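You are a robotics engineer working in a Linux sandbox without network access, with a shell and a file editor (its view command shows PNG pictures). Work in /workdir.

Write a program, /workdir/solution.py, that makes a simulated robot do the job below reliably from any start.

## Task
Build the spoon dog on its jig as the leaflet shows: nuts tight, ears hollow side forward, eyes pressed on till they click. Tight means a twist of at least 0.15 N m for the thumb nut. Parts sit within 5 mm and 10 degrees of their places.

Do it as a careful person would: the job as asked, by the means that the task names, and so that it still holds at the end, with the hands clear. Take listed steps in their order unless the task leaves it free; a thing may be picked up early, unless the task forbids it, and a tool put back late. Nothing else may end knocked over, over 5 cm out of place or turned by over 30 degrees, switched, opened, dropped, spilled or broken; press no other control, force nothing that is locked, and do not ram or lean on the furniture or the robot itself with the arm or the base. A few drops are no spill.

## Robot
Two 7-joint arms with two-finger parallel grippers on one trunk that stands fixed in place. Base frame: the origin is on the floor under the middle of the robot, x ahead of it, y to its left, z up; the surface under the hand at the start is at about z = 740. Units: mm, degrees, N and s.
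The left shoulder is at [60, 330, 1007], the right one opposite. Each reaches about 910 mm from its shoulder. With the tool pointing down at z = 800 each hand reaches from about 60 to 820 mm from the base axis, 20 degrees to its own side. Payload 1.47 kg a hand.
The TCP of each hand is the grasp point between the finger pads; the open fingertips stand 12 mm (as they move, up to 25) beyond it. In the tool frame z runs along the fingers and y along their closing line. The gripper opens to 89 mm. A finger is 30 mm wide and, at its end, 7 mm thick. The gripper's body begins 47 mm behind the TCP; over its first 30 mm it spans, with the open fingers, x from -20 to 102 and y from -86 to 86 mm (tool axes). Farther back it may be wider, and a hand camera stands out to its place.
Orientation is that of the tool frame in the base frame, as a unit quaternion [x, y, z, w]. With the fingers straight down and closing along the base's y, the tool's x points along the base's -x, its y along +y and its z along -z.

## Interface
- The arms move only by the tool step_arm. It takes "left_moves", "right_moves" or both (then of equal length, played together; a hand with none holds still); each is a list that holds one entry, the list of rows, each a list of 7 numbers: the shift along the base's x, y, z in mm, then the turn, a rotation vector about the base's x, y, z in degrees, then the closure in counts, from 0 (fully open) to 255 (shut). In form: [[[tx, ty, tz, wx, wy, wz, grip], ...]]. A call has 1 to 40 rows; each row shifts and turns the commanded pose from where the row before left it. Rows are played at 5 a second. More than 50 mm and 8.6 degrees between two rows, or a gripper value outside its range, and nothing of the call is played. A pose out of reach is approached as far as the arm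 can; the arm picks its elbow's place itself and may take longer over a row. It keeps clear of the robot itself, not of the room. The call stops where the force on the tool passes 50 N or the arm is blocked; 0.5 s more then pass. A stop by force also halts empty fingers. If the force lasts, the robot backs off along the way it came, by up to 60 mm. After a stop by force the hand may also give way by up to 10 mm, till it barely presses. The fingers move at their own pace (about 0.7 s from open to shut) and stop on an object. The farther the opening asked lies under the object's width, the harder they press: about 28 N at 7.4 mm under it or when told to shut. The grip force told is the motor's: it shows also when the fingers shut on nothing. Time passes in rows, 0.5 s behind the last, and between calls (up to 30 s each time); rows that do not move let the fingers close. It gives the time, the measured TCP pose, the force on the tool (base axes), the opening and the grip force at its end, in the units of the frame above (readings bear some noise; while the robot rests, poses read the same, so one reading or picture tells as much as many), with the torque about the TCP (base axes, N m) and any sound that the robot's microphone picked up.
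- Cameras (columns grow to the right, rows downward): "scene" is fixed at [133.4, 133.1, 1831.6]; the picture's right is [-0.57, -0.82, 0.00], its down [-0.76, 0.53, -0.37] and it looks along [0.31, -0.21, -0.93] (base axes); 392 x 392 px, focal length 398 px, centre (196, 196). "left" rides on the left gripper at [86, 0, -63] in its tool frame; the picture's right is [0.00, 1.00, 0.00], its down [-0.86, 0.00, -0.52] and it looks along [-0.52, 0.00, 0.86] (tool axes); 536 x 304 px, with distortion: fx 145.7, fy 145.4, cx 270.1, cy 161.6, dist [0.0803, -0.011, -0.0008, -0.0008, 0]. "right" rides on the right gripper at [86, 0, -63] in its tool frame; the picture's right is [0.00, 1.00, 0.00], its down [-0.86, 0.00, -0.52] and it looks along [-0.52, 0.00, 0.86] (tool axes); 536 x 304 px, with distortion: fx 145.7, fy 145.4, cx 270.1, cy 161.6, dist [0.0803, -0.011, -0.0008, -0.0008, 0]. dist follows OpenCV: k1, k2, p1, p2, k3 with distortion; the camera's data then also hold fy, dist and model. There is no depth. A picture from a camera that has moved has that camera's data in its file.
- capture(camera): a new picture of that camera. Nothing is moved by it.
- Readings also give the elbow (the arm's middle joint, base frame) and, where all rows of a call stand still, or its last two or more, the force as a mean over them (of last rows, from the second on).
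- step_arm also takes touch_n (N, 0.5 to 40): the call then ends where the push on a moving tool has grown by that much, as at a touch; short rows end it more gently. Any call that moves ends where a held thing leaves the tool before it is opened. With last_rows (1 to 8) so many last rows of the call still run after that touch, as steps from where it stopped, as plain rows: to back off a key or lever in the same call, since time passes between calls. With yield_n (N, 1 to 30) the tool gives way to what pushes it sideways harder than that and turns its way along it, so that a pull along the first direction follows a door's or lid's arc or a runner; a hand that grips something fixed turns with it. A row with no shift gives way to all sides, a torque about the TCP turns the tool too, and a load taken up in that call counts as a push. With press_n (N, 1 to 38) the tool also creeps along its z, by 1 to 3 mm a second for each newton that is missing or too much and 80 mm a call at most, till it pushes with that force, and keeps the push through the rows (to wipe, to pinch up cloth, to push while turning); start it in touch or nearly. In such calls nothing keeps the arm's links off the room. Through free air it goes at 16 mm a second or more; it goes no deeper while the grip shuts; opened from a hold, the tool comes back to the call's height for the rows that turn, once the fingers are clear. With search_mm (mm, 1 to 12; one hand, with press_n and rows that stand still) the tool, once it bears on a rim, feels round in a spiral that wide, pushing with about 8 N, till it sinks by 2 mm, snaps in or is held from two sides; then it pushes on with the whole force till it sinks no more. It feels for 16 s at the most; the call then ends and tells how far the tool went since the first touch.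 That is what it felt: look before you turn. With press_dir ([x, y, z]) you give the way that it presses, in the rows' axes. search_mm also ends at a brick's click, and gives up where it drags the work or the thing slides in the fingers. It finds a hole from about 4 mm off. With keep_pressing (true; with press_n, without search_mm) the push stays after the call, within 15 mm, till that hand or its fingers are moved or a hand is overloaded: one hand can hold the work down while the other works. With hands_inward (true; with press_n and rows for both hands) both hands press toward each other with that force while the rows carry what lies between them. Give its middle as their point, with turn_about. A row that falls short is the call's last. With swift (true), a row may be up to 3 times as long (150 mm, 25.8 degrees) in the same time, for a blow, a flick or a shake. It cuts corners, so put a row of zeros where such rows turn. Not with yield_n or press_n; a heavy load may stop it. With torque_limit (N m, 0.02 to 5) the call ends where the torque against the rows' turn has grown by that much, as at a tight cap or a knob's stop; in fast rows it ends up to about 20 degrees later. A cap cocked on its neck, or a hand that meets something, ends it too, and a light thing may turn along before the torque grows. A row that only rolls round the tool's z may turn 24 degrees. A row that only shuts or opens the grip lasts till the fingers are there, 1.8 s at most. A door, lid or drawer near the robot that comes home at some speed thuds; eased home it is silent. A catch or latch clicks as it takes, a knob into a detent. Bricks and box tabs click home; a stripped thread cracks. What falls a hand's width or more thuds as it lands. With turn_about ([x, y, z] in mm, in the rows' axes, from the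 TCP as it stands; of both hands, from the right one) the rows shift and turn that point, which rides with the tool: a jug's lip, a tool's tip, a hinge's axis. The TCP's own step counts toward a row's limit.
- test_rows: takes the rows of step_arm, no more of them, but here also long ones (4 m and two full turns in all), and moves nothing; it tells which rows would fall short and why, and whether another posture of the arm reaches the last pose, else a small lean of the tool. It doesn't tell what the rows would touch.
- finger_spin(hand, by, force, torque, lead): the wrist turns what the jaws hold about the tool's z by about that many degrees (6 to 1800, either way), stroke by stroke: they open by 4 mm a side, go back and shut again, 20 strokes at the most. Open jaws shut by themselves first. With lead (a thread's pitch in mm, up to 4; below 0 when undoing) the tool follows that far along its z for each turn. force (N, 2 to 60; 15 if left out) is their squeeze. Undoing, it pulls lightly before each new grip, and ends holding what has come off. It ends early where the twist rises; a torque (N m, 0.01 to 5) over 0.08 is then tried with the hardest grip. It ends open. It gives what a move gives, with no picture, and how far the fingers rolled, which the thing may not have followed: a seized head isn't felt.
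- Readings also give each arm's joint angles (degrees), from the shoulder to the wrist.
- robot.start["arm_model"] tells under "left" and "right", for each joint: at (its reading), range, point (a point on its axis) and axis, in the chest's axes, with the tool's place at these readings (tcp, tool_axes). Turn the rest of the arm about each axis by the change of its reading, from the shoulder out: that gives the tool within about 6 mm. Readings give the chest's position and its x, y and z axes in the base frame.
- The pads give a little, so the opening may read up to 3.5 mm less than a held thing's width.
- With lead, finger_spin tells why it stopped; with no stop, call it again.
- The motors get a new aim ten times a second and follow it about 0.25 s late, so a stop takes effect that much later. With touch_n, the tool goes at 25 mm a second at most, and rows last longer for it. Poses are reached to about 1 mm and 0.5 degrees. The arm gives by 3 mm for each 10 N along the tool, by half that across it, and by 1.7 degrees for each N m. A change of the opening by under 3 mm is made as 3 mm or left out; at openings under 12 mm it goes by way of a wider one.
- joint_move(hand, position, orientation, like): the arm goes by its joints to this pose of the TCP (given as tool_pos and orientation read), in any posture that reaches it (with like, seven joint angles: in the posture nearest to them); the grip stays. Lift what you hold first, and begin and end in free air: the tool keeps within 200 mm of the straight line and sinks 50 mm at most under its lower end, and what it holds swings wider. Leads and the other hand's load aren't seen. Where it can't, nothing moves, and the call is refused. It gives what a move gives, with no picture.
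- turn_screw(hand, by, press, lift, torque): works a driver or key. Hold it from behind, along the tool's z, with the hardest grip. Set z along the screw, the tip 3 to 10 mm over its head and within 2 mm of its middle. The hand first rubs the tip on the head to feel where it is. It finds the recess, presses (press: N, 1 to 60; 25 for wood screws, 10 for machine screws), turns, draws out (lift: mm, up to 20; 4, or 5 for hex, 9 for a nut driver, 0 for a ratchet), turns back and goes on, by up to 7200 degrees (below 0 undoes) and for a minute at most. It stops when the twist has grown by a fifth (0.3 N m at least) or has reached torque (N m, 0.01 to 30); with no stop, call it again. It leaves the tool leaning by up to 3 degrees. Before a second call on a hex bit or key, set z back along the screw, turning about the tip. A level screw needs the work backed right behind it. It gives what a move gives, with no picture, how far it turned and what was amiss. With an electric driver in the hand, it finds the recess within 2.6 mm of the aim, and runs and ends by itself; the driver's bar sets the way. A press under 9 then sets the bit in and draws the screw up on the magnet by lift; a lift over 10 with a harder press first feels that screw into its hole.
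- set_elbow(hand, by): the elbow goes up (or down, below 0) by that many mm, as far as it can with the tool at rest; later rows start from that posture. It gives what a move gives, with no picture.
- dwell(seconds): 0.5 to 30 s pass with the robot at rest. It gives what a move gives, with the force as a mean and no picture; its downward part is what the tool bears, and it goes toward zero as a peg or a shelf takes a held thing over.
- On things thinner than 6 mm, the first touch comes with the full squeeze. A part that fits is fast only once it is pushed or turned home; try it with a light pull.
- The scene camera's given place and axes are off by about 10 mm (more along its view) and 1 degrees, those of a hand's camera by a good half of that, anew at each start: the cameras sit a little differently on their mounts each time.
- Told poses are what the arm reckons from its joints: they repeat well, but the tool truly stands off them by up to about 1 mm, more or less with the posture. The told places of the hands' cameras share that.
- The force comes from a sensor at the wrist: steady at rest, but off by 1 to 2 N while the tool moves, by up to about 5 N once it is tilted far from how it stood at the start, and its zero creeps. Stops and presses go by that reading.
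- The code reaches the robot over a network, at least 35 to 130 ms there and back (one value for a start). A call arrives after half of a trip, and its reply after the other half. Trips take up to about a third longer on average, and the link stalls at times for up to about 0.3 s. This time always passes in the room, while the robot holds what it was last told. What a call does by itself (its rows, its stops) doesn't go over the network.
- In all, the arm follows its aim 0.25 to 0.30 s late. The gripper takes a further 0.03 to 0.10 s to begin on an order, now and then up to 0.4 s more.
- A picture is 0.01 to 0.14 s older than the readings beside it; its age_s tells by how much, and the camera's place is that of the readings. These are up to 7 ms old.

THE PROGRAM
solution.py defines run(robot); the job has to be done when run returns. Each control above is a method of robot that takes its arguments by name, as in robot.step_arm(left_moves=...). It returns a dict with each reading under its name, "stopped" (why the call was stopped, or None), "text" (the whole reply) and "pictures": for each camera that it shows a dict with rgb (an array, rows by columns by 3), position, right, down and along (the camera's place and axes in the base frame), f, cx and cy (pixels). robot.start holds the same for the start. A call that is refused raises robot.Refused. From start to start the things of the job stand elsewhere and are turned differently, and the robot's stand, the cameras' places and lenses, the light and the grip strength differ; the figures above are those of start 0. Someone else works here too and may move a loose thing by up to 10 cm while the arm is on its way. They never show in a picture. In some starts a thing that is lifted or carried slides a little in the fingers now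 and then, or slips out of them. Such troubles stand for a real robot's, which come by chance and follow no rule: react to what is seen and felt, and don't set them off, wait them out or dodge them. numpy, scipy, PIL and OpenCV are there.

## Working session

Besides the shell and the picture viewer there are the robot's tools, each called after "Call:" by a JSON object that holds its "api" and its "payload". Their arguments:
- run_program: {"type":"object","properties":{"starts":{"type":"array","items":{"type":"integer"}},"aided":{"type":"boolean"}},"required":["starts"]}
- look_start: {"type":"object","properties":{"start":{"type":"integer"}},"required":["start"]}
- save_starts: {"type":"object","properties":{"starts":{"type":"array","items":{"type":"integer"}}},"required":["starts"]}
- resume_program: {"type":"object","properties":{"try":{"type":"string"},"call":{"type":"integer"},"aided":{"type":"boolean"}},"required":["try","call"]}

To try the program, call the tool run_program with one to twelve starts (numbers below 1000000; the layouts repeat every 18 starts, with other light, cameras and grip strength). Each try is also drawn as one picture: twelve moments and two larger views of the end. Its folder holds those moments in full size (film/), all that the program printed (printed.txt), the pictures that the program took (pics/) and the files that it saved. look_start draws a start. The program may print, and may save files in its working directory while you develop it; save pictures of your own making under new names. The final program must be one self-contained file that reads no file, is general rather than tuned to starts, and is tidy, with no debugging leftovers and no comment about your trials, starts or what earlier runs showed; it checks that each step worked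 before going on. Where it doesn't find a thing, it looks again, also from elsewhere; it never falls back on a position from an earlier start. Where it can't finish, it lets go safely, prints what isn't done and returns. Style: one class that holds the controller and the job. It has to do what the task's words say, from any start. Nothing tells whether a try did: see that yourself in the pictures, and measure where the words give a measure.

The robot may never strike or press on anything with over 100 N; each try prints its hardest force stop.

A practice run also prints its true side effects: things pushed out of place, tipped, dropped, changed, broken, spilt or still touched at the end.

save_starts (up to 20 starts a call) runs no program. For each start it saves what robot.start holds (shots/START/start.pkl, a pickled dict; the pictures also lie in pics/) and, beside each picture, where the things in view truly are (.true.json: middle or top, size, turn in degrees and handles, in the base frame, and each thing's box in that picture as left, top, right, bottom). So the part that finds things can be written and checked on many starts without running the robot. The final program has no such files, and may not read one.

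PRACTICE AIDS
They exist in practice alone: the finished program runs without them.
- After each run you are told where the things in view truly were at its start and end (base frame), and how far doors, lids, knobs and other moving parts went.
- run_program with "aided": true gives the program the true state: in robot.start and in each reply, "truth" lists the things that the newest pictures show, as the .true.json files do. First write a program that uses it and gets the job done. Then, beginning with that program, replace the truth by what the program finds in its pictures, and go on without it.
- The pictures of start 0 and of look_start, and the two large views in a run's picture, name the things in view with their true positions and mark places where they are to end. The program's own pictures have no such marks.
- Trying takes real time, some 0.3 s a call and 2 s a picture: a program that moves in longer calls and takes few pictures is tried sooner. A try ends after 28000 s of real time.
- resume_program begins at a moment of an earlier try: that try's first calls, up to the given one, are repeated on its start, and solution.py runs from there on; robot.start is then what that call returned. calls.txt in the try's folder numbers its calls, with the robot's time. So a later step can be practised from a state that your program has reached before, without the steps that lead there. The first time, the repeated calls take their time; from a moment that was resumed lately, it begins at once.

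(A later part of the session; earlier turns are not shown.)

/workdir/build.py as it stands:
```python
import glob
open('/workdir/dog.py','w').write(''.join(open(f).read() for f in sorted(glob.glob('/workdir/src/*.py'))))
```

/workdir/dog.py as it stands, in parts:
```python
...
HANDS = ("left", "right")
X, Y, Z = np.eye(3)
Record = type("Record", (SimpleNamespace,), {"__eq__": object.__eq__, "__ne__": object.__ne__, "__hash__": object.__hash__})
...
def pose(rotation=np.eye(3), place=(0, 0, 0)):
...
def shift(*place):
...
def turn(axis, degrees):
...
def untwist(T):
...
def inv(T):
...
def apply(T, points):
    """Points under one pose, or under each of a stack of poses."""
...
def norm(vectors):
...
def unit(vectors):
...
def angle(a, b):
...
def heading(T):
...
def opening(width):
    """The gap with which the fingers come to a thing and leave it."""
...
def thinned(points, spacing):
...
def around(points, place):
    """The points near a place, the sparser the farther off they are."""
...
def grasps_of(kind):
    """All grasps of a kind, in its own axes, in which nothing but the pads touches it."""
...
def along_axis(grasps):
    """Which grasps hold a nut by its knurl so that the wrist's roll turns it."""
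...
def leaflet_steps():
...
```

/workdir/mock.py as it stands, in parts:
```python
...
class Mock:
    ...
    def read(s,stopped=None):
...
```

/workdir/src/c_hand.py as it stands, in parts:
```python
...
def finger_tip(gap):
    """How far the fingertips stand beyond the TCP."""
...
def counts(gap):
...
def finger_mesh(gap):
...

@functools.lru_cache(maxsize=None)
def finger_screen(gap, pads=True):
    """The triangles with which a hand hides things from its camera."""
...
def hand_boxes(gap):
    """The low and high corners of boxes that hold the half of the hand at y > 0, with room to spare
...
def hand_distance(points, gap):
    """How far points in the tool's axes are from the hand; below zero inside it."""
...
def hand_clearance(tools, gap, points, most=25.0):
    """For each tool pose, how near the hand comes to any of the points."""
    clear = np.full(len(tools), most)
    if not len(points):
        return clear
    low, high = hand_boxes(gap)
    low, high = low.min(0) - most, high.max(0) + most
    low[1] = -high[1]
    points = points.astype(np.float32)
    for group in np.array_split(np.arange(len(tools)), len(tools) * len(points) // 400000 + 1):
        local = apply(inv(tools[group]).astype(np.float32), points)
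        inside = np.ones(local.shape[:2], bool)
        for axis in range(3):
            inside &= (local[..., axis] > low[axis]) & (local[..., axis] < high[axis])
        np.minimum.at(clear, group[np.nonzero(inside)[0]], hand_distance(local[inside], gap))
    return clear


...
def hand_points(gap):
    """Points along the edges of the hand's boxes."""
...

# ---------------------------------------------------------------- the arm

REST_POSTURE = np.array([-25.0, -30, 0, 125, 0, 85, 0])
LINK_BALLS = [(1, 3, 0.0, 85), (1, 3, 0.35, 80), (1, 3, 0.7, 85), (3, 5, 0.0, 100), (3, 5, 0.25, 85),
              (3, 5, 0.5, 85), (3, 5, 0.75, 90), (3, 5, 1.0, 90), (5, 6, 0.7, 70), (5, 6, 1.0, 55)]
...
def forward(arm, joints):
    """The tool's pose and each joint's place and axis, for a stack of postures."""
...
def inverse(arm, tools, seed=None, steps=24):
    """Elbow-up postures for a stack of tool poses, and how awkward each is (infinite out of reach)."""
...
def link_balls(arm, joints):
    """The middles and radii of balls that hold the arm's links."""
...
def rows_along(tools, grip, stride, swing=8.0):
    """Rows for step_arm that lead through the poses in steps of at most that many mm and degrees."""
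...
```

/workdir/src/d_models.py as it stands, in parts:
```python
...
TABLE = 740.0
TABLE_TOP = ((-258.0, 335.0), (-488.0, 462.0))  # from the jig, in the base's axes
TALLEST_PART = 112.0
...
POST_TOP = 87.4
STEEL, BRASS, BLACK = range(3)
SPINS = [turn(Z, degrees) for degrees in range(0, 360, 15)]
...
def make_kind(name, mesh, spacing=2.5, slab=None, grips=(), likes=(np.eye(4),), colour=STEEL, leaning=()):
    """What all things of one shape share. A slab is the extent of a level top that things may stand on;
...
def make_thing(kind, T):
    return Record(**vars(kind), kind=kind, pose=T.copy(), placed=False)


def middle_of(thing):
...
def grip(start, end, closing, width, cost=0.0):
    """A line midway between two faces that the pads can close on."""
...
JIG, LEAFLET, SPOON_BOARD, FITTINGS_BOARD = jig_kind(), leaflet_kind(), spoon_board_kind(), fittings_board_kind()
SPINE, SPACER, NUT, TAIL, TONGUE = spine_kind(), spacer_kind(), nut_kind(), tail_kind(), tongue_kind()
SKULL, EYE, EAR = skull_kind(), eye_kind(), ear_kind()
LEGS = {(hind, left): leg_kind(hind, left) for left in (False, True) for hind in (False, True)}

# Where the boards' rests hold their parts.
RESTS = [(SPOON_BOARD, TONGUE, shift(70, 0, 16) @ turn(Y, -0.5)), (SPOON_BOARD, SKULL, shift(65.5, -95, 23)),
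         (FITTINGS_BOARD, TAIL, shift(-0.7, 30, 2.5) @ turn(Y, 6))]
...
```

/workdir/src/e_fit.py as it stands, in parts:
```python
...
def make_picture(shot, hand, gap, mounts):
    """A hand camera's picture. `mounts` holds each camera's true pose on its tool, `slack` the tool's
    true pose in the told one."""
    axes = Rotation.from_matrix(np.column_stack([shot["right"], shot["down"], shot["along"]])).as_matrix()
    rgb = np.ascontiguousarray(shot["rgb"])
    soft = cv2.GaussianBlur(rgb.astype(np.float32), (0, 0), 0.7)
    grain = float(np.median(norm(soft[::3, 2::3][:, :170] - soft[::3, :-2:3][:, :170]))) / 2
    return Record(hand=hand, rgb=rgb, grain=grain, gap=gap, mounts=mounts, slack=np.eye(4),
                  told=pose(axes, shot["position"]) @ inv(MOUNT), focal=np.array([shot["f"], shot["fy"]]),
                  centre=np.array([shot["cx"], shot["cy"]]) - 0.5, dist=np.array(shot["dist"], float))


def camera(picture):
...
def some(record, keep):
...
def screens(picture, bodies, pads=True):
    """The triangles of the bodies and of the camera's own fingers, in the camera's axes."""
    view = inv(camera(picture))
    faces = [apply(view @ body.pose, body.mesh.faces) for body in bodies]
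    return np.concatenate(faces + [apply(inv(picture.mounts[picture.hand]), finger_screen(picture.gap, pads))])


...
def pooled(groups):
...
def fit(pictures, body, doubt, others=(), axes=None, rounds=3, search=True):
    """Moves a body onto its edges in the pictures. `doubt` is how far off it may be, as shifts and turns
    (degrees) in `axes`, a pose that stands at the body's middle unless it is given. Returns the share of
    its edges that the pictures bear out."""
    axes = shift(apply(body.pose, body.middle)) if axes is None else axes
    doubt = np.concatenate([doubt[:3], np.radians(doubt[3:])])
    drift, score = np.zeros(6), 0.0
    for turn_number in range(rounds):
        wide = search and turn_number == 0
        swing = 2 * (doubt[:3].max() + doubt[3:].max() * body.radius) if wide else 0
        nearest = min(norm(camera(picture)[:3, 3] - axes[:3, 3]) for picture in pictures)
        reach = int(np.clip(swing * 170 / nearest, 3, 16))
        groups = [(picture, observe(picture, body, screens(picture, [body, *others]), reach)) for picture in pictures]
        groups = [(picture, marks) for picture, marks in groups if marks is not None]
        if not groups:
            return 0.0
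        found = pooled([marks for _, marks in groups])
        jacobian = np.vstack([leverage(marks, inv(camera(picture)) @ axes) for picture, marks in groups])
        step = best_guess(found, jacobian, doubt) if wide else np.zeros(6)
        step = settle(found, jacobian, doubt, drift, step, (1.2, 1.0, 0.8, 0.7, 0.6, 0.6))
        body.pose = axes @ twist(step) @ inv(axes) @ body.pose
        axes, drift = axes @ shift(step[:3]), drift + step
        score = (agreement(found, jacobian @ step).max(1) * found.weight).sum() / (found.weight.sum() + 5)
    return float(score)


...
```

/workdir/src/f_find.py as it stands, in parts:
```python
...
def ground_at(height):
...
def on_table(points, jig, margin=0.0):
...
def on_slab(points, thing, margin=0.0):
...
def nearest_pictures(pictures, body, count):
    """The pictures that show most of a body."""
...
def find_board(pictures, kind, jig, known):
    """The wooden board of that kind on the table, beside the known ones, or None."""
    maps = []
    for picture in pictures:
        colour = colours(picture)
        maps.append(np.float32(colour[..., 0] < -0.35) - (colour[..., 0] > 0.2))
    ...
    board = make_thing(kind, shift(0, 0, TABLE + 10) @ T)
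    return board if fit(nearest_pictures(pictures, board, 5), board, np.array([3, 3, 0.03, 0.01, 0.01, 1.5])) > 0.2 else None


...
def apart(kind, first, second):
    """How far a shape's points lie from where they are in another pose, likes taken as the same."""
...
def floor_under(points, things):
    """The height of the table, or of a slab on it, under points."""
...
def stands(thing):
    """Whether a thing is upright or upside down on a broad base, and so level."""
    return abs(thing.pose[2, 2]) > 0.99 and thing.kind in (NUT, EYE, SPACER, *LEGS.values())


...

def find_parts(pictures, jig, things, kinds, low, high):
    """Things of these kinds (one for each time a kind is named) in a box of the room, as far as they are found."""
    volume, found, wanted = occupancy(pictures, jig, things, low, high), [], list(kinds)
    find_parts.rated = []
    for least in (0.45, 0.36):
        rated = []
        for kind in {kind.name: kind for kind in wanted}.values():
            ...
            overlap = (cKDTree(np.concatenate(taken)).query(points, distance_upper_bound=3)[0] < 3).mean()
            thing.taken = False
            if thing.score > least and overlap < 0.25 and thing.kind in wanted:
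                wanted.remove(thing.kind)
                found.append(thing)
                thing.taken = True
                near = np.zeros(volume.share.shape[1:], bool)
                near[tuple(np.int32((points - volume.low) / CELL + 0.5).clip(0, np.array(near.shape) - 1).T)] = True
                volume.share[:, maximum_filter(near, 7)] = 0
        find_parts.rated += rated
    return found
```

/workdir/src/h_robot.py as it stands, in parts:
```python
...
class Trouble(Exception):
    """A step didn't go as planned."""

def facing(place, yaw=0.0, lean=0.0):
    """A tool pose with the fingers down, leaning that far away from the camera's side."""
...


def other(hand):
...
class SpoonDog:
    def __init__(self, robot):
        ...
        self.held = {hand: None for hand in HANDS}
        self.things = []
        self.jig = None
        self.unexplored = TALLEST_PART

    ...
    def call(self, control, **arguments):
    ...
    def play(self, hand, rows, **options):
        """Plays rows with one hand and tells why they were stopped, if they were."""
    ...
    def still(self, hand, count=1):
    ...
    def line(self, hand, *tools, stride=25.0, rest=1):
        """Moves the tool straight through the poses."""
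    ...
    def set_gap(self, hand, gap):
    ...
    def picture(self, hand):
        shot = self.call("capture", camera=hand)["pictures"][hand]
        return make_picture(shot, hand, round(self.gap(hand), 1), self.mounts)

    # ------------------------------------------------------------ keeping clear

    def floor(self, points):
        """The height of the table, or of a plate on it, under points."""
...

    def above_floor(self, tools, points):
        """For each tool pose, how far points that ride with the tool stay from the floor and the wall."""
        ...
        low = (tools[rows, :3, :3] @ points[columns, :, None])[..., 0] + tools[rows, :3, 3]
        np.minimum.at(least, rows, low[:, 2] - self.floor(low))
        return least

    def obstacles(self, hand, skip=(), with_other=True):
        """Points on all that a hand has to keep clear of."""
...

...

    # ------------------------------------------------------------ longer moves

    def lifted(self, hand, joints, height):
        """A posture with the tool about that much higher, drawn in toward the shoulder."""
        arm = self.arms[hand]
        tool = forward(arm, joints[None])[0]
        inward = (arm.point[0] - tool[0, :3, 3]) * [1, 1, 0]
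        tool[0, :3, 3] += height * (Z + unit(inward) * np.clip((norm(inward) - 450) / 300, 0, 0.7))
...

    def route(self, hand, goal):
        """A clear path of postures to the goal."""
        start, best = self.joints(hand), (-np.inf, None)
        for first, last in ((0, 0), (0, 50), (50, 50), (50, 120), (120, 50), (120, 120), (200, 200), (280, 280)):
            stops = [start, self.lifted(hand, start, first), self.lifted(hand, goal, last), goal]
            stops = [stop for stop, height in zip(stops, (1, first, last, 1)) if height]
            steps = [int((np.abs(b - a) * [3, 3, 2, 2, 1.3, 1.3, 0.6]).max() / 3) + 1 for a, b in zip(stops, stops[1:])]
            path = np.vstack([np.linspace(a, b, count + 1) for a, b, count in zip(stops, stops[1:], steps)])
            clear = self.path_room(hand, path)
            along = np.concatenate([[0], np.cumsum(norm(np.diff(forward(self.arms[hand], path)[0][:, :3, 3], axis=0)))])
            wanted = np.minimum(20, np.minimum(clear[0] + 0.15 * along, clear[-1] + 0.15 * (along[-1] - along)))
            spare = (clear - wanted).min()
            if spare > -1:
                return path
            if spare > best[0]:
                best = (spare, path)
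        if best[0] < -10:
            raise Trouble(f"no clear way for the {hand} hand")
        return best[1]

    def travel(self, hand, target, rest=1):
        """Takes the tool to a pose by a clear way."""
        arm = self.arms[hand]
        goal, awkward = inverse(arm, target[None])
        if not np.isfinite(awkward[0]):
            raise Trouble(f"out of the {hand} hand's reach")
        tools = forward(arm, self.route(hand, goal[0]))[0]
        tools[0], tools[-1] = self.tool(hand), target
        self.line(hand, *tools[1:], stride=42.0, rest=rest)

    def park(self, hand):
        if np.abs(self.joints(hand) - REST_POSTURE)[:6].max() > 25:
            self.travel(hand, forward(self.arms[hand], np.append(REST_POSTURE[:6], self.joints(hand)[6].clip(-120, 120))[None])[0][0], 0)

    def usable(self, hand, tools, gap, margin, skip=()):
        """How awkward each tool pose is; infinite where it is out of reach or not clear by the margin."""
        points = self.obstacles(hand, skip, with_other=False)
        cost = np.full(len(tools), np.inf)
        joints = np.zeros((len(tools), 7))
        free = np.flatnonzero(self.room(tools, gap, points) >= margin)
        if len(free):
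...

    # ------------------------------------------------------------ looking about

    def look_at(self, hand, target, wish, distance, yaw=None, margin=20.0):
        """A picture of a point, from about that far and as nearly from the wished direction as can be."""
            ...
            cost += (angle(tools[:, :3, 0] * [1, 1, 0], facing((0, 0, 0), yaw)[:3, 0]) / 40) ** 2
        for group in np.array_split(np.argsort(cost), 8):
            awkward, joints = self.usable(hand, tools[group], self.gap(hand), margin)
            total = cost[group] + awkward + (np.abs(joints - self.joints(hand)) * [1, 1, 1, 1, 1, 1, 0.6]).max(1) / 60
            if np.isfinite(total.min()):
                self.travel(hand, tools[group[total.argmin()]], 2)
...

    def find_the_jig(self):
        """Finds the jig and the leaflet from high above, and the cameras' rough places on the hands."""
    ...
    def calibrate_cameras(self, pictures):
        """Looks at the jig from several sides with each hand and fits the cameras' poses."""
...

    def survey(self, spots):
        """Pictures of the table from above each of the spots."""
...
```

```bash
cd /workdir; python3 - <<'E'
s=open('src/h_robot.py').read()
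a=s.index('    def floor(self, points):'); b=s.index('    def above_floor')
s=s[:a]+s[b:]
s=s.replace("low[:, 2] - self.floor(low))","low[:, 2] - floor_under(low, self.things))")
s=s.replace('''        return make_picture(shot, hand, round(self.gap(hand), 1), self.mounts)
''','''        picture = make_picture(shot, hand, round(self.gap(hand), 1), self.mounts)
        if self.held[hand]:
            picture.load = apply(self.held[hand].in_hand, self.held[hand].mesh.faces)
        return picture

    def feel(self, hand, target, force, stride=2.0, **options):
        """Moves the tool slowly to a pose and tells whether it met something on the way."""
        rows = rows_along([self.tool(hand), target], self.grip[hand], stride) + self.still(hand)
        return bool(self.play(hand, rows, touch_n=force, **options))
''')
a=s.index('    def obstacles'); b=s.index('    # ------------------------------------------------------------ longer moves')
s=s[:a]+'''    def obstacles(self, hand, skip=None, with_other=True):
        """Points on all that a hand has to keep clear of."""
        points = [apply(thing.pose, thing.points) for thing in self.things if thing not in (skip, self.held[hand])]
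        if with_other:
            points.append(apply(self.tool(other(hand)), hand_points(round(self.gap(other(hand))))))
        return np.concatenate(points + [TRUNK])

    def room(self, tools, gap, points):
        """For each tool pose, how far the hand stays from the floor and from the points."""
        clear = self.above_floor(tools, hand_points(round(gap)))
        free = clear > 0
        clear[free] = np.minimum(clear[free], hand_clearance(tools[free], gap, points))
        return clear

    def load_room(self, hand, tools, points):
        """For each tool pose, how far what the hand holds stays from the floor and from the points."""
        if not self.held[hand]:
            return np.full(len(tools), np.inf)
        load = apply(self.held[hand].in_hand, thinned(self.held[hand].points, 4.0))
        nearest = cKDTree(points).query(apply(tools, load), distance_upper_bound=30)[0].min(1)
        return np.minimum(nearest, self.above_floor(tools, load))

    def tool_room(self, hand, tools):
        """For each tool pose, how far the hand as it is, and what it holds, stay from all else."""
        points = self.obstacles(hand)
        near = cKDTree(tools[:, :3, 3]).query(points, distance_upper_bound=300)[0]
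        points = np.concatenate([points[near < 60], thinned(points[(near >= 60) & (near < 300)], 6.0), TRUNK[:1]])
        return np.minimum(self.room(tools, self.gap(hand), points), self.load_room(hand, tools, points))

    def arm_room(self, hand, joints, points):
        """For each posture, how far the arm's links stay from the table and the points."""
        middles, radii = link_balls(self.arms[hand], joints)
        distance = np.minimum(cKDTree(points).query(middles, distance_upper_bound=130)[0], middles[..., 2] - TABLE)
        return (distance - radii).min(1)

    def between_arms(self, hand, joints, their_joints):
        """For postures of both arms, how far the links of one stay from the links of the other."""
        middles, radii = link_balls(self.arms[hand], joints)
        theirs = link_balls(self.arms[other(hand)], their_joints)[0]
        return (norm(middles[:, :, None] - theirs[:, None]) - radii - radii[:, None]).min((1, 2))

    def path_room(self, hand, joints):
        """How far the arm, the hand and what it holds stay from all else along a path of postures."""
        tools, theirs = forward(self.arms[hand], joints)[0], self.joints(other(hand))[None]
        links = np.minimum(self.arm_room(hand, joints, thinned(self.obstacles(hand), 10.0)),
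                           self.between_arms(hand, joints, theirs))
        middles, radii = link_balls(self.arms[other(hand)], theirs)
        to_hand = hand_distance(apply(inv(tools), middles[0]).reshape(-1, 3), self.gap(hand)).reshape(len(tools), -1)
        return np.minimum(self.tool_room(hand, tools), np.minimum(links, (to_hand - radii).min(1)) + 12)

    def posture_cost(self, hand, tools, points):
        """How awkward each tool pose is for the arm; infinite out of reach or with a link at the points."""
        if not len(tools):
            return np.zeros(0), np.zeros((0, 7))
        joints, awkward = inverse(self.arms[hand], tools)
        return np.where(self.arm_room(hand, joints, points) > 0, awkward, np.inf), joints

'''+s[b:]
a=s.index('    def route'); b=s.index('    # ------------------------------------------------------------ looking about')
s=s[:a]+'''    def route(self, hand, goal):
        """A clear path of postures to the goal; over anything that may stand on the table if it leads far."""
        arm, start, best = self.arms[hand], self.joints(hand), (-np.inf, None)
        ends = forward(arm, np.array([start, goal]))[0]
        lowest = [apply(T, self.riding_points(hand))[:, 2].min() for T in ends]
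        rises = [(0, 0), (0, 50), (50, 50), (50, 120), (120, 50), (120, 120), (200, 200), (280, 280)]
        if norm((ends[0] - ends[1])[:2, 3]) > 130:
            rises.insert(0, np.maximum(0, TABLE + TALLEST_PART + 20 - np.array(lowest)))
        for back, (first, last) in itertools.product((0, 70), rises):
            out, before = (inverse(arm, (T @ shift(0, 0, -back))[None], joints, 8)[0][0] if back else joints
                           for T, joints in zip(ends, (start, goal)))
            stops = [start, out, self.lifted(hand, out, first), self.lifted(hand, before, last), before, goal]
            steps = [int((np.abs(b - a) * [3, 3, 2, 2, 1.3, 1.3, 0.8]).max() / 3) + 1 for a, b in zip(stops, stops[1:])]
            path = np.vstack([np.linspace(a, b, count + 1) for a, b, count in zip(stops, stops[1:], steps)])
            clear = self.path_room(hand, path)
            along = np.concatenate([[0], np.cumsum(norm(np.diff(forward(arm, path)[0][:, :3, 3], axis=0)))])
            wanted = np.minimum(20, np.minimum(clear[0] + 0.15 * along, clear[-1] + 0.15 * (along[-1] - along)))
            spare = (clear - wanted).min()
            if spare > -1.5:
                return path
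            if spare > best[0] and clear.min() > min(4, clear[0] - 1, clear[-1] - 1):
                best = (spare, path)
        if best[1] is None:
            raise Trouble(f"no clear way for the {hand} hand")
        return best[1]

    def riding_points(self, hand):
        """Points on a hand and on what it holds, in the tool's axes."""
        points, thing = hand_points(round(self.gap(hand))), self.held[hand]
        return np.concatenate([points, apply(thing.in_hand, thing.points)]) if thing else points

    def travel(self, hand, target, rest=1):
        """Takes the tool to a pose by a clear way."""
        arm = self.arms[hand]
        goal, awkward = inverse(arm, target[None])
        if not np.isfinite(awkward[0]):
            raise Trouble(f"out of the {hand} hand's reach")
        tools = forward(arm, self.route(hand, goal[0]))[0]
        off_start, off_end = self.tool(hand)[:3, 3] - tools[0, :3, 3], target[:3, 3] - tools[-1, :3, 3]
        tools[:, :3, 3] += np.linspace(off_start, off_end, len(tools))
        self.line(hand, *tools[1:-1], target, stride=30.0 if self.held[hand] else 42.0, rest=rest)

    def park(self, hand):
        """Takes a hand out of the other's way."""
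        if np.abs(self.joints(hand) - REST_POSTURE)[:6].max() > 25:
            joints = np.append(REST_POSTURE[:6], self.joints(hand)[6].clip(-120, 120))
            self.travel(hand, forward(self.arms[hand], joints[None])[0][0], 0)

'''+s[b:]
s=s.replace('''        arm = self.arms[hand]
        tool = forward(arm, joints[None])[0]
        inward''','''        if not height:
            return joints
        arm = self.arms[hand]
        tool = forward(arm, joints[None])[0]
        inward''')
s=s.replace('''        for group in np.array_split(np.argsort(cost), 8):
            awkward, joints = self.usable(hand, tools[group], self.gap(hand), margin)
''','''        points = thinned(self.obstacles(hand, with_other=False), 8.0)
        for group in np.array_split(np.argsort(cost), 12):
            group = group[self.tool_room(hand, tools[group]) >= margin]
            awkward, joints = self.posture_cost(hand, tools[group], points)
''').replace('''.max(1) / 60
            if np.isfinite(total.min()):''','''.max(1) / 60
            if np.isfinite(total).any():''')
s=s.replace('''        self.things = []
''','''        self.things = []
        self.steps = leaflet_steps()
''')
a=s.index('    def survey'); 
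s=s[:a]+'''    def survey(self, spots, distance=260, wish=Z - 0.15 * X):
        """Pictures of the table from above each of the spots."""
        pictures = []
        for hand in sorted(HANDS, key=lambda hand: -np.abs(self.joints(hand) - REST_POSTURE)[:6].max()):
            shoulders = np.array([self.arms[each].point[0] for each in (hand, other(hand))])
            for spot in spots:
                if norm(shoulders - spot).argmin() == 0:
                    self.park(other(hand))
                    try:
                        pictures.append(self.look_at(hand, spot, wish, distance))
                    except Trouble as trouble:
                        self.note("survey", trouble)
        return pictures

    def table_spots(self):
        offsets = [(-150, 380), (30, 380), (200, 360), (0, 190), (-160, 190), (-160, 0), (-160, -190), (0, -190),
                   (190, -270), (190, -400), (20, -380), (-150, -380)]
        return [self.jig.pose[:3, 3] + (x, y - 13, -12) for x, y in offsets]

    def find(self, kind):
        return next((thing for thing in self.things if thing.kind is kind), None)

    def missing(self):
        """The kinds of the parts that the job needs and whose places aren't known."""
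        kinds = [step.kind for step in self.steps]
        for thing in self.things:
            if thing.kind in kinds:
                kinds.remove(thing.kind)
        return kinds

    def forget_absent(self, pictures):
        """Drops the loose things that the pictures should show and don't."""
        for thing in list(self.things):
            close = [picture for picture in nearest_pictures(pictures, thing, 4)
                     if norm(camera(picture)[:3, 3] - middle_of(thing)) < 400]
            if thing.kind not in (JIG, LEAFLET) and not thing.placed and thing not in self.held.values() and len(close) > 1:
                others = [each for each in self.things if each is not thing]
                seen = make_thing(thing.kind, thing.pose)
                score = fit(close, seen, np.array([1.5, 1.5, 0.5, 0.2, 0.2, 1.0]), others)
                if score < 0.6 * thing.score and seen.marks > 12:
                    self.note("absent", thing.name, score, thing.score)
                    self.things.remove(thing)

    def take_stock(self, pictures, least):
        """Finds in the pictures the boards and parts whose places aren't known. Returns the doubtful finds."""
        self.forget_absent(pictures)
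        for kind in (SPOON_BOARD, FITTINGS_BOARD):
            if not self.find(kind):
                boards = [thing for thing in self.things if thing.slab]
                self.things += filter(None, [find_board(pictures, kind, self.jig, boards)])
        for board, kind, rest in RESTS:
            if kind in self.missing() and self.find(board):
                thing = make_thing(kind, self.find(board).pose @ rest)
                if all(norm(middle_of(thing) - middle_of(each)) > 15 for each in self.things if each.kind is kind):
                    thing.score = fit(nearest_pictures(pictures, thing, 4), thing, np.array([1, 1, 0.5, 1, 1, 1]), self.things)
                    self.things += [thing] * (thing.score > 0.33)
        (x0, x1), (y0, y1) = TABLE_TOP
        doubtful = []
        for black, height in ((False, TALLEST_PART + 4), (True, 35)):
            kinds = [kind for kind in self.missing() if (kind.colour == BLACK) == black]
            if kinds:
                corner = self.jig.pose[:3, 3] * [1, 1, 0] + TABLE * Z
                found, others = find_parts(pictures, self.jig, self.things, kinds, corner + (x0 - 8, y0 - 8, -2),
                                           corner + (x1, y1 + 8, height), least)
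                self.things += found
                doubtful += others
                self.note("found", [(thing.name, round(thing.score, 2), middle_of(thing).round()) for thing in found])
        return [thing for thing in doubtful if thing.kind in self.missing()]

    def search(self, pictures=(), near=None):
        """Looks for what is missing: about a place if one is given, then all over the table, then closer."""
        pictures, doubtful = list(pictures), []
        for stage in range(near is None, 4):
            if stage == 0:
                pictures += self.survey([near * [1, 1, 0] + (x, y, TABLE) for x, y in ((-70, -70), (60, -60), (60, 60), (-70, 70))], 230)
            elif stage == 1:
                self.unexplored = TALLEST_PART
                pictures += self.survey(self.table_spots())
            else:
                for wish in ((-0.7, 0.5, 1), (-0.2, -0.8, 1), (0.3, 0.3, 1)):
                    pictures += self.survey([middle_of(thing) for thing in doubtful[:3]], 130, wish)
            doubtful = self.take_stock(pictures, 0.4 if stage < 3 else 0.27)
            self.unexplored = 0.0
            if not self.missing():
                return

    def note(self, *words):
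        pass
'''
open('src/h_robot.py','w').write(s)

s=open('src/c_hand.py').read()
s=s.replace('''LINK_BALLS =''','''TRUNK = np.array([[70.0, y, z] for y in range(-150, 151, 30) for z in range(700, 1100, 30)])
LINK_BALLS =''')
a=s.index('@functools.lru_cache(maxsize=None)\ndef hand_mesh'); b=s.index('# ---------------------------------------------------------------- the arm')
s=s[:a].rstrip()+'\n\n\n'+s[b:]
s=s.replace('''    if not len(points):
        return clear
    low, high = hand_boxes(gap)''','''    if not len(points) or not len(tools):
        return clear
    low, high = hand_boxes(gap)''')
open('src/c_hand.py','w').write(s)

s=open('src/e_fit.py').read()
s=s.replace("slack=np.eye(4),\n","slack=np.eye(4), load=np.zeros((0, 3, 3)),\n")
s=s.replace('''    return np.concatenate(faces + [apply(inv(picture.mounts[picture.hand]), finger_screen(picture.gap, pads))])''','''    riding = np.concatenate([finger_screen(picture.gap, pads), picture.load])
    return np.concatenate(faces + [apply(inv(picture.mounts[picture.hand]), riding)])''')
s=s.replace('''"""The triangles of the bodies and of the camera's own fingers, in the camera's axes."""''','''"""The triangles of the bodies and of the camera's own fingers and their load, in the camera's axes."""''')
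s=s.replace('''    drift, score = np.zeros(6), 0.0
    for turn_number in range(rounds):''','''    drift, score, body.marks = np.zeros(6), 0.0, 0
    others = [each for each in others if each is not body and norm(middle_of(each) - middle_of(body)) < 110 + 1.7 * (each.radius + body.radius)]
    for turn_number in range(rounds if pictures else 0):''')
s=s.replace('''        found = pooled([marks for _, marks in groups])
''','''        found = pooled([marks for _, marks in groups])
        body.marks = len(found.weight)
''')
open('src/e_fit.py','w').write(s)

s=open('src/f_find.py').read()
s=s.replace('''    return board if fit(nearest_pictures(pictures, board, 5), board, np.array([3, 3, 0.03, 0.01, 0.01, 1.5])) > 0.2 else None''','''    board.score = fit(nearest_pictures(pictures, board, 5), board, np.array([3, 3, 0.03, 0.01, 0.01, 1.5]))
    return board if board.score > 0.2 else None''')
s=s.replace('''def find_parts(pictures, jig, things, kinds, low, high):
    """Things of these kinds (one for each time a kind is named) in a box of the room, as far as they are found."""''','''def find_parts(pictures, jig, things, kinds, low, high, lowest_score):
    """Things of these kinds (one for each time a kind is named) in a box of the room, as far as they are found,
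    and the doubtful finds."""''')
s=s.replace('''    find_parts.rated = []
    for least in (0.45, 0.36):
        rated = []''','''    for least in (0.48, lowest_score):
        rated, doubtful = [], []''')
s=s.replace('''            thing.taken = False
            if thing.score > least and overlap < 0.25 and thing.kind in wanted:
                wanted.remove(thing.kind)
                found.append(thing)
                thing.taken = True
''','''            if overlap > 0.25 or thing.kind not in wanted:
                continue
            if thing.score < least:
                doubtful.append(thing)
            else:
                wanted.remove(thing.kind)
                found.append(thing)
''').replace('''        find_parts.rated += rated
    return found
''','''    return found, doubtful
''')
open('src/f_find.py','w').write(s)
s=open('src/d_models.py').read()
s=s.replace("pose=T.copy(), placed=False)","pose=T.copy(), placed=False, score=0.5)")
open('src/d_models.py','w').write(s)
E
cat > src/i_plan.py <<'E'

    # ------------------------------------------------------------ choosing grasps

    def holder(self, thing):
        return next((hand for hand in HANDS if self.held[hand] is thing), None)

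    def strain(self, hand, tools):
        """A quick guess at how ill each tool pose suits a hand."""
        way, place = tools[..., :3, 2], tools[..., :3, 3]
        stretch, lean = norm(place - 270 * way - self.arms[hand].point[1]), angle(way, -Z)
        tips = place[..., 2] + 23 * way[..., 2] - 15 * np.abs(tools[..., 2, 0])
        body = place[..., 2] - 70 * way[..., 2] - 45 * np.sqrt(1.001 - way[..., 2] ** 2)
        fine = (stretch < 745) & (lean < 125) & (np.minimum(tips, body) > TABLE)
        return np.where(fine, (lean / 40) ** 2 + (np.maximum(0, stretch - 660) / 50) ** 2, np.inf)

    def grasp_cost(self, hand, tools, grasps, points, margin, spins):
        """How tight and awkward it is to come and go with the tool at each pose; infinite if it can't be done."""
        clear = np.full(len(tools), np.inf)
        sites = np.unique(np.column_stack([grasps.width, grasps.centre]), axis=0, return_inverse=True)[1].ravel()
        for site in range(sites.max() + 1):
            free = np.flatnonzero(sites == site)
            width, near = grasps.width[free[0]], around(points, apply(tools[free], 20 * Z[None]).mean((0, 1)))
            moves = [(opening(width), np.eye(4)), (width, np.eye(4)), (opening(width), shift(0, 0, -25))]
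            for gap, move in moves + [(width + 9, turn(Z, degrees)) for degrees in range(30, 180, 30) if spins]:
                clear[free] = np.minimum(clear[free], self.room(tools[free] @ move, gap, near))
                free = free[clear[free] >= margin]
        cost = np.where(clear >= margin, (np.maximum(0, 5 - clear) / 2.5) ** 2, np.inf)
        cost[clear >= margin] += self.posture_cost(hand, tools[clear >= margin], thinned(points, 12.0))[0]
        return cost

    def cheapest(self, hand, thing, start=True, goals=None, screwed=False, count=1, limit=30.0):
        """The cheapest grasps with which a hand can take a thing where it is, let go of it at one of the goals,
        or both."""
        held = self.held[hand] is thing
        grasps = grasps_of(thing.kind)
        if held:
            grasps = Record(tool=inv(thing.in_hand)[None], cost=np.zeros(1), width=np.array([thing.width]),
                            centre=thing.centre[None])
        if screwed:
            grasps = some(grasps, along_axis(grasps))
        stations = [thing.pose @ thing.likes] * (start and not held) + [goals] * (goals is not None)
        points = self.obstacles(hand, thing, with_other=False)
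        tools = [poses @ grasps.tool[:, None] for poses in stations]
        costs = [self.strain(hand, each) for each in tools]
        sure = [np.full(each.shape, np.inf) for each in costs]
        for side in list(range(len(stations)))[::-1] * (12 if len(grasps.cost) else 0):
            total = np.sort(grasps.cost + sum(each.min(1) for each in sure))
            bound = min(limit, total[min(count, len(total)) - 1] - 0.7)
            hope = costs[side] + (grasps.cost + sum(each.min(1) for each in costs if each is not costs[side]))[:, None]
            open_ = np.flatnonzero((hope < bound) & np.isinf(sure[side]) & (costs[side] < sure[side].min(1)[:, None]))
            if len(open_):
                at = np.unravel_index(open_[np.argsort(hope.ravel()[open_])[:300]], hope.shape)
                costs[side][at] += self.grasp_cost(hand, tools[side][at], some(grasps, at[0]), points,
                                                   0.3 if held else 1.3, screwed and stations[side] is goals)
                sure[side][at] = costs[side][at]
        total = grasps.cost + sum(each.min(1) for each in sure)
        return [Record(hand=hand, cost=total[at], **{key: getattr(grasps, key)[at] for key in ("tool", "width", "centre")},
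                       poses=[poses[each[at].argmin()] for poses, each in zip(stations, sure)], then="mount")
                for at in np.argsort(total)[:count] if total[at] < limit]

    def free_spots(self, thing):
        """Places on the bare table with room for a thing and in reach of both hands, the best first."""
        spots = ground_at(TABLE)[::6, ::6].reshape(-1, 3)
        size = norm(thing.points[:, :2] - thing.middle[:2]).max()
        points = [apply(each.pose, each.kind.mesh.faces.reshape(-1, 3) if each.kind is LEAFLET else each.points)
                  for each in self.things if each is not thing]
        free = cKDTree(np.concatenate(points + [self.obstacles(HANDS[0], thing, False)])[:, :2]).query(spots[:, :2])[0] - size
        fine = on_table(spots, self.jig, size + 35) & ~on_slab(spots, self.jig, -size - 50) & (free > 18)
        fine &= np.all([~on_slab(spots, each, -size - 15) for each in self.things if each.slab], 0)
        fine &= spots[:, 0] < self.jig.pose[0, 3] + 60
        stretch = np.max([norm((spots - arm.point[0])[:, :2]) for arm in self.arms.values()], 0)
        worth = free.clip(0, 65) - 0.3 * np.maximum(stretch - 580, 0) - 0.3 * np.maximum(330 - spots[:, 0], 0)
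        chosen = []
        for spot in spots[fine][np.argsort(-worth[fine])]:
            if len(chosen) < 3 and all(norm(spot - earlier) > 60 for earlier in chosen):
                chosen.append(spot)
        return chosen

    def ways_aside(self, thing, hands):
        """Ways to set a thing down on the table."""
        rests = thing.rests[:1] if thing.kind in STEADY else thing.rests[1:3]
        for spot in self.free_spots(thing):
            goals = np.array([shift(spot) @ spin @ shift(-apply(rest, thing.middle) * [1, 1, 0]) @ rest
                              for rest in rests for spin in SPINS[::2]])
            for hand in hands:
                for way in self.cheapest(hand, thing, goals=goals):
                    way.then = "set down"
                    yield way

    def ways_by_table(self, thing, hands, goals, screwed):
        """Ways to a goal that set the thing down and take it anew."""
        for way in self.ways_aside(thing, hands):
            lying = make_thing(thing.kind, way.poses[-1])
            self.things[self.things.index(thing)] = lying
            onward = [each.cost for hand in HANDS for each in self.cheapest(hand, lying, True, goals, screwed)]
            self.things[self.things.index(lying)] = thing
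            way.cost += min(onward, default=np.inf) + 3
            yield way

    def meeting(self, giver, gives, takes, middle):
        """The cost and pose of the best place in the air for a thing on which both hands have these grasps."""
        grasps = {giver: gives, other(giver): takes}
        base = pose(Rotation.align_vectors(-Y, grasps["left"][:3, 2] - grasps["right"][:3, 2])[0].as_matrix())
        x, y = self.jig.pose[:2, 3]
        poses = np.array([shift(x - 110, y / 3, z) @ turn(Z, yaw) @ turn(X, roll) @ turn(Y, pitch) @ base @ shift(-middle)
                          for z in (900, 970) for yaw in (-25, 0, 25) for roll in (-25, 0, 25) for pitch in range(0, 360, 30)])
        cost = sum(0.2 * self.strain(hand, poses @ grasp) for hand, grasp in grasps.items()) + (poses[:, 2, 3] - 900) / 150
        poses, cost, joints = poses[np.argsort(cost)[:70]], np.sort(cost)[:70], {}
        points = thinned(np.concatenate([apply(each.pose, each.points) for each in self.things
                                         if each not in self.held.values()] + [TRUNK]), 10.0)
        for hand, grasp in grasps.items():
            awkward, joints[hand] = self.posture_cost(hand, poses @ grasp, points)
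            cost += awkward + self.posture_cost(hand, poses @ grasp @ shift(0, 0, -70), points)[0] / 2
            cost[self.room(poses @ grasp, 30, points) < 24] = np.inf
        cost[self.between_arms(giver, joints[giver], joints[other(giver)]) < 10] = np.inf
        return cost.min(), poses[cost.argmin()]

    def ways_by_air(self, thing, giver, goals, screwed):
        """Ways to a goal that pass the thing from one hand to the other."""
        taking = self.cheapest(other(giver), thing, False, goals, screwed, 150, 9.0)
        giving = self.cheapest(giver, thing, count=300, limit=9.0) if taking else []
        if not giving:
            return
        likes = thing.likes[::3]
        gives, takes = np.array([way.tool for way in giving]), np.array([like @ way.tool for way in taking for like in likes])
        cost = np.add.outer([way.cost for way in giving], np.repeat([way.cost for way in taking], len(likes)))
        cost += (np.maximum(0, 95 - angle(gives[:, None, :3, 2], takes[:, :3, 2])) / 18) ** 2
        order, count = np.argsort(cost, axis=None)[:16000], 0
        for first, second in (np.unravel_index(order[at:at + 800], cost.shape) for at in range(0, len(order), 800)):
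            widths = np.array([(giving[a].width, taking[b // len(likes)].width) for a, b in zip(first, second)])
            between, clear = inv(gives[first]) @ takes[second], np.zeros(len(first))
            for mine, theirs in np.unique(widths, axis=0):
                free = np.flatnonzero((widths == (mine, theirs)).all(1))
                clear[free] = 6.0
                for poses, gap, their_gap in ((between, opening(theirs), mine), (inv(between), opening(mine), theirs),
                                              (between, theirs, mine), (between @ shift(0, 0, -20), opening(theirs), mine)):
                    clear[free] = np.minimum(clear[free], hand_clearance(poses[free], gap, hand_points(round(their_gap)), 6.0))
                    free = free[clear[free] > 1.8]
            total = np.where(clear > 1.8, cost[first, second] + (6 - clear) ** 2 / 6, np.inf)
            for at in np.argsort(total)[:min(3, np.isfinite(total).sum())]:
                way, onward = Record(**vars(giving[first[at]])), taking[second[at] // len(likes)]
                awkward, way.meeting = self.meeting(giver, way.tool, takes[second[at]], thing.middle)
                way.taker = Record(hand=other(giver), tool=takes[second[at]], width=onward.width,
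                                   centre=apply(likes[second[at] % len(likes)], onward.centre))
                way.cost, way.then = total[at] + awkward + 3, "pass"
                count += np.isfinite(awkward)
                yield way
            if count >= 4:
                return

    def plan(self, things, step):
        """The cheapest way to bring one of the things to a step's seat."""
        goals = self.find(step.support).pose @ step.seat @ step.kind.likes
        screwed, ways = step.finish == "screw", []
        for detour in (False, True):
            for thing in things:
                hands = [self.holder(thing)] if self.holder(thing) else HANDS
                if detour:
                    new = [way for hand in hands for way in self.ways_by_air(thing, hand, goals, screwed)]
                    new += itertools.islice(self.ways_by_table(thing, hands, goals, screwed), 4 * (thing.kind in STEADY or not new))
                else:
                    new = [way for hand in hands for way in self.cheapest(hand, thing, True, goals, screwed)]
                for way in new:
                    way.thing = thing
                ways += new
                if min((way.cost for way in ways), default=np.inf) < (14 if detour else 3):
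                    break
            best = min(ways, key=lambda way: way.cost, default=None)
            if best and best.cost < (np.inf if detour else 16 if self.holder(things[0]) else 9):
                return best
        raise Trouble(f"no way to bring the {step.name} to its place")
E
cat > src/j_job.py <<'E'

    # ------------------------------------------------------------ taking and leaving things

    def come_up_to(self, hand, target, away, short):
        """Brings the tool to that many mm short of a pose, by way of places that show it from different sides.
        Returns the pictures from these places."""
        near, base = shift(away * short) @ target, shift(away * (short + 25)) @ target
        offsets = np.array(list(itertools.product((-50, -25, 0), (-45, -25, 0, 25, 45), (0, 25, 55))), float)
        moves = offsets @ np.array([target[:3, 0], target[:3, 1], away])
        tools = np.array([shift(move * share) @ base for move in moves for share in (0.25, 0.5, 0.75, 1)])
        clear = self.tool_room(hand, np.concatenate([tools, [base]]))
        joints, awkward = inverse(self.arms[hand], np.concatenate([tools[3::4], [near]]))
        fine = (clear[:-1].reshape(-1, 4).min(1) > min(12, clear[-1] - 2)) & np.isfinite(awkward[:-1])
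        fine &= np.abs(joints[:-1] - joints[-1]).max(1) < 60
        if not fine.any():
            raise Trouble(f"the {hand} hand has no room to come up")
        first, second = (tools[3::4][np.where(fine, offsets @ [-0.6, side, -0.4], -np.inf).argmax()] for side in (1, -1))
        self.travel(hand, first, 2)
        pictures = [self.picture(hand)]
        for way in ((base, second), (base, near)):
            self.line(hand, *way, stride=20.0, rest=2)
            pictures.append(self.picture(hand))
        return pictures

    def locate(self, pictures, thing, T):
        """The pose, near the given one, that a loose or held thing has in close pictures."""
        seen = make_thing(thing.kind, T)
        level = stands(seen) and not self.holder(thing)
        doubt = np.array([2.5, 2.5, 1.5, *((0.4, 0.4, 2.5) if level else (3, 3, 4))])
        if len(thing.likes) > 1 and not level:
            doubt[3:] = 8
        others = [each for each in self.things if each is not thing]
        if self.holder(thing):
            fingers = make_kind("fingers", finger_mesh(self.gap(self.holder(thing))), 9.0)
            others.append(make_thing(fingers, self.tool(self.holder(thing))))
        score = fit(pictures, seen, doubt, others, rounds=4)
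        self.note("locate", thing.name, score, "was", thing.score, untwist(inv(T) @ seen.pose) * [1, 1, 1, 57.3, 57.3, 57.3])
        if score < min(0.33, 0.6 * thing.score):
            raise Lost(thing, f"the {thing.name} isn't where it was")
        if len(thing.likes) > 1:
            return shift(middle_of(seen)) @ pose(Rotation.align_vectors(seen.pose[:3, 2], T[:3, 2])[0].as_matrix() @ T[:3, :3]) @ shift(-thing.middle)
        return seen.pose

    def take(self, thing, way, T):
        """Closes a hand on a thing that has about that pose."""
        hand, giver, tip = way.hand, self.holder(thing), finger_tip(way.width)
        self.set_gap(hand, opening(way.width))
        points = apply(inv(way.tool), thing.points)
        depth = tip - points[(np.abs(points[:, 0]) < 20) & (np.abs(points[:, 1]) < way.width / 2 + 12), 2].min()
        short = min(depth, 40) + 10
        T = self.locate(self.come_up_to(hand, T @ way.tool, -(T @ way.tool)[:3, 2], short), thing, T)
        target = T @ way.tool
        if not giver:
            thing.pose = T
            if self.room(target[None], opening(way.width), around(self.obstacles(hand, thing), target[:3, 3]))[0] < -0.7:
                raise Trouble(f"no room for the fingers at the {thing.name}")
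        self.line(hand, target @ shift(0, 0, 5 - short), stride=5.0)
        met = self.feel(hand, target, 5.0, 4.0)
        off = (inv(target) @ self.tool(hand))[:3, 3]
        self.note("at grasp", thing.name, off, met)
        if off[2] < -2.5:
            self.line(hand, self.tool(hand) @ shift(0, 0, -short))
            raise Lost(thing, f"the fingers met something at the {thing.name}")
        self.set_gap(hand, 0.0)
        self.note("closed", self.gap(hand), "for", way.width, self.readings[hand + "_ft_force"])
        if not way.width - 4.5 < self.gap(hand) < way.width + 2.5:
            self.let_go(hand, short, way.width)
            raise Lost(thing, f"the fingers didn't close on the {thing.name}")
        in_hand = inv(self.tool(hand)) @ T
        thing.in_hand = shift(0, -apply(in_hand, way.centre)[1], 0) @ in_hand
        if giver:
            self.let_go(giver, 50, thing.width)
        thing.width, thing.centre, thing.gap = way.width, way.centre, self.gap(hand)
        self.held[hand], thing.pose = thing, self.tool(hand) @ thing.in_hand

    def let_go(self, hand, distance, width):
        """Opens the fingers and draws them back."""
        self.held[hand] = None
        self.set_gap(hand, opening(width))
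        backs = [self.tool(hand) @ shift(0, 0, -length) for length in (distance, distance / 2, 12)]
        reached = np.isfinite(inverse(self.arms[hand], np.array(backs), self.joints(hand))[1])
        self.line(hand, backs[reached.argmax() if reached.any() else -1], stride=8.0)

    def lift(self, hand):
        """Raises what a hand has just taken, slantwise if something is over it."""
        ways = [Z] + [unit(turn(Z, yaw)[:3, 0] + rise * Z) for rise in (1.2, 0.4) for yaw in range(0, 360, 45)]
        lengths = np.array([13, 18, 24, 30, 37, 45])
        tools = np.array([shift(way * length) @ self.tool(hand) for way in ways for length in lengths])
        clear = self.tool_room(hand, tools).reshape(len(ways), -1)
        best = 0 if clear[0].min() > 2 else clear.clip(None, 8).min(1).argmax()
        self.line(hand, shift(ways[best] * 45) @ self.tool(hand), stride=6.0)
        self.check_hold(hand)

    def check_hold(self, hand):
        thing = self.held[hand]
        if self.gap(hand) < thing.gap - max(0.8, 0.3 * thing.gap):
            self.held[hand] = None
            raise Lost(thing, f"the {thing.name} slipped out of the fingers")

    def measure_hold(self, hand, pictures):
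        """Fits the pose that a thing has in the hand to that hand's pictures; returns how far it was off."""
        self.check_hold(hand)
        thing = self.held[hand]
        own = [Record(**{**vars(picture), "told": np.eye(4), "load": picture.load[:0]}) for picture in pictures]
        fits = []
        for doubt in ([0.6, 0.4, 0.6, 1.2, 1.5, 1.2], [3, 0.6, 3, 2.5, 7, 4]):
            seen = make_thing(thing.kind, thing.in_hand)
            seen.score = fit(own, seen, np.array(doubt), axes=shift(apply(thing.in_hand, thing.centre)), rounds=4)
            fits.append(seen)
        seen = fits[int(fits[1].score > 1.15 * fits[0].score + 0.02)]
        self.note("in hand", thing.name, [round(each.score, 2) for each in fits], seen.marks,
                  apply(seen.pose, thing.centre) - apply(thing.in_hand, thing.centre), untwist(seen.pose @ inv(thing.in_hand))[3:] * 57.3)
        change = apart(thing.kind, seen.pose, thing.in_hand)
        thing.in_hand = seen.pose
        thing.pose = self.tool(hand) @ thing.in_hand
        return change

    def set_aside(self, hand, goal):
        """Sets what a hand holds down on the table."""
        thing = self.held[hand]
        self.travel(hand, shift(0, 0, 25) @ goal @ inv(thing.in_hand), 2)
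        self.measure_hold(hand, [self.picture(hand)])
        target = goal @ inv(thing.in_hand)
        self.line(hand, shift(0, 0, 6) @ target, stride=6.0)
        self.feel(hand, shift(0, 0, -4) @ target, 3.0, 1.5)
        self.note("set down", thing.name, (inv(goal) @ thing.pose)[:3, 3])
        self.let_go(hand, 40, thing.width)

    def carry_out(self, way):
        """Does the next move of a plan: takes its thing, sets it down or passes it on."""
        hand, thing = way.hand, way.thing
        self.note("way", thing.name, hand, way.then, way.cost, "width", way.width, "tip", apply(way.tool, finger_tip(way.width) * Z),
                  "z", way.tool[:3, 2], "leans", [round(angle((T @ way.tool)[:3, 2], -Z)) for T in way.poses])
        self.park(other(hand))
        if not self.held[hand]:
            self.take(thing, way, way.poses[0])
            self.lift(hand)
        elif way.then == "set down":
            self.set_aside(hand, way.poses[-1])
        else:
            self.travel(hand, way.meeting @ inv(thing.in_hand), 2)
            self.measure_hold(hand, [self.picture(hand)])
            self.take(thing, way.taker, thing.pose)

    # ------------------------------------------------------------ mounting

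    def align(self, pictures, support):
        """Fits the pose that a support has for the hand that took the pictures, and carries the dog along."""
        before = support.pose
        score = fit(pictures, support, np.array([1.5, 1.5, 1.0, 0.6, 0.6, 3.0 if support.kind is SKULL else 0.6]),
                    [each for each in self.things if each not in self.held.values()], rounds=4)
        change = support.pose @ inv(before)
        self.note("align", support.name, score, support.marks, untwist(inv(before) @ support.pose) * [1, 1, 1, 57.3, 57.3, 57.3])
        if score < 0.22:
            support.pose = before
            raise Trouble(f"the {support.name} isn't as it should be")
        for thing in self.things:
            if thing is not support and support.kind is not SKULL and (thing.placed or thing is self.jig):
                thing.pose = change @ thing.pose

    def insert(self, hand, step, like):
        """Lowers the held part onto its seat from just over it; tells how far short of the seat it stays."""
        thing, goal = self.held[hand], self.find(step.support).pose @ step.seat @ like
        if len(thing.likes) > 1:
            goal = goal @ turn(Z, heading(inv(goal) @ thing.pose) * goal[2, 2])
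        target = goal @ inv(thing.in_hand)

        def left():
            return thing.pose[:3, 3] - goal[:3, 3]

        for height in (5, 2.5):
            self.line(hand, shift(0, 0, step.entry + height) @ target, stride=2.0)
            self.note("  over", left(), self.readings[hand + "_ft_force"])
        met = self.feel(hand, shift(0, 0, -2) @ target, 4.0)
        self.note("  down", left(), met, self.readings[hand + "_ft_force"])
        return left()[2]

    def mount(self, step, way):
        """Puts the part that a hand holds in its place, lets go and checks the result."""
        hand, thing, support = way.hand, way.thing, self.find(step.support)
        self.park(other(hand))
        like = inv(support.pose @ step.seat) @ way.poses[-1]
        pictures = self.come_up_to(hand, way.poses[-1] @ inv(thing.in_hand), Z, step.entry + 9)
        self.measure_hold(hand, pictures)
        self.align(pictures, support)
        short = self.insert(hand, step, like)
        self.finish(hand, step, short)
        self.let_go(hand, 35, thing.width)
        self.inspect(hand, step, thing)

    def finish(self, hand, step, short):
        thing = self.held[hand]
        if step.finish == "screw":
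            self.held[hand] = None
            for _ in range(3):
                reply = self.call("finger_spin", hand=hand, by=1800, force=20, torque=0.3, lead=1.0)
                self.note("spin", reply["text"][:600])
                self.note("  at", (self.tool(hand) @ thing.in_hand)[:3, 3] - (self.find(SPINE).pose @ step.seat)[:3, 3])
                if reply["stopped"]:
                    break
            self.grip[hand] = counts(self.gap(hand))
        elif step.finish == "click":
            for force in (10, 25):
                reply = self.call("step_arm", **{hand + "_moves": [self.still(hand, 10)]}, press_n=force)
                self.note("press", reply["text"][:600])
                self.note("  at", thing.pose[:3, 3] - (self.find(SKULL).pose @ step.seat)[:3, 3])
        elif short > 2:
            self.line(hand, shift(0, 0, step.entry + 10 - short) @ self.tool(hand), stride=5.0)
            raise Trouble(f"the {step.name} stays {short:.1f} mm short of its seat")

    def inspect(self, hand, step, thing):
        """Checks in new pictures that a part sits in its place."""
        support = self.find(step.support)
        pictures = [self.picture(hand)]
        self.line(hand, self.tool(hand) @ shift(-35, 0, -20), rest=2)
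        pictures.append(self.picture(hand))
        goal = support.pose @ step.seat
        thing.pose = goal
        score = fit(pictures, thing, np.array([0.8, 0.8, 2.0, 2.5, 2.5, 2.5]), self.things, axes=pose(place=goal[:3, 3] + Z * (POST_TOP + 10) * (step.seat[2, 3] < 0)), rounds=4)
        self.note("inspect", step.name, score, middle_of(thing) - apply(goal, thing.middle), untwist(inv(goal) @ thing.pose)[3:] * 57.3)
        if score < 0.2:
            raise Lost(thing, f"the {step.name} isn't in its place")
        thing.placed, step.thing = True, thing

    # ------------------------------------------------------------ the job

    def clear_the_jig(self):
        """Sets aside the small parts that lie where the dog is to stand, as far as they can be reached."""
        for thing in self.things:
            if thing.kind in (NUT, EYE) and not thing.placed and on_slab(middle_of(thing), self.jig, -4):
                for _ in range(2):
                    hands = [self.holder(thing)] if self.holder(thing) else HANDS
                    way = min(itertools.islice(self.ways_aside(thing, hands), 3), key=lambda way: way.cost, default=None)
                    if way:
                        way.thing = thing
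                        self.carry_out(way)

    def do(self, step):
        """Does one step of the leaflet, with new tries after mishaps."""
        for _ in range(7):
            try:
                if not any(self.held.values()):
                    self.clear_the_jig()
                for _ in range(8):
                    things = [thing for thing in self.things if thing.kind is step.kind and not thing.placed]
                    things = [thing for thing in things if self.holder(thing)] or things
                    if not things:
                        raise Trouble(f"no {step.kind.name} is to be seen")
                    way = self.plan(sorted(things, key=lambda thing: -thing.pose[2, 2]), step)
                    if way.then == "mount" and self.holder(way.thing):
                        return self.mount(step, way)
                    self.carry_out(way)
            except Lost as lost:
                self.note("LOST", lost)
                self.things.remove(lost.thing)
                self.search(near=middle_of(lost.thing))
            except Trouble as trouble:
                self.note("TROUBLE", trouble)
        raise Trouble(f"the {step.name} can't be mounted")

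    def prepare(self):
        pictures = self.find_the_jig()
        self.calibrate_cameras(pictures)
        self.search(pictures[6:])
E
python3 - <<'E'
s=open('/workdir/src/h_robot.py').read()
s=s.replace('''def facing(''','''class Lost(Trouble):
    """A thing isn't where it was thought to be."""

    def __init__(self, thing, message):
        super().__init__(message)
        self.thing = thing


def facing(''')
open('/workdir/src/h_robot.py','w').write(s)
s=open('/workdir/src/d_models.py').read()
s=s.replace('''
# Where the boards''','''STEADY = (NUT, EYE, SPACER, *LEGS.values())  # the parts that stand upright on a broad base

# Where the boards''')
open('/workdir/src/d_models.py','w').write(s)
s=open('/workdir/src/f_find.py').read()
s=s.replace("thing.kind in (NUT, EYE, SPACER, *LEGS.values())","thing.kind in STEADY")
open('/workdir/src/f_find.py','w').write(s)
E
python3 build.py; python3 -c "import dog"
```

```text
(no output)
```

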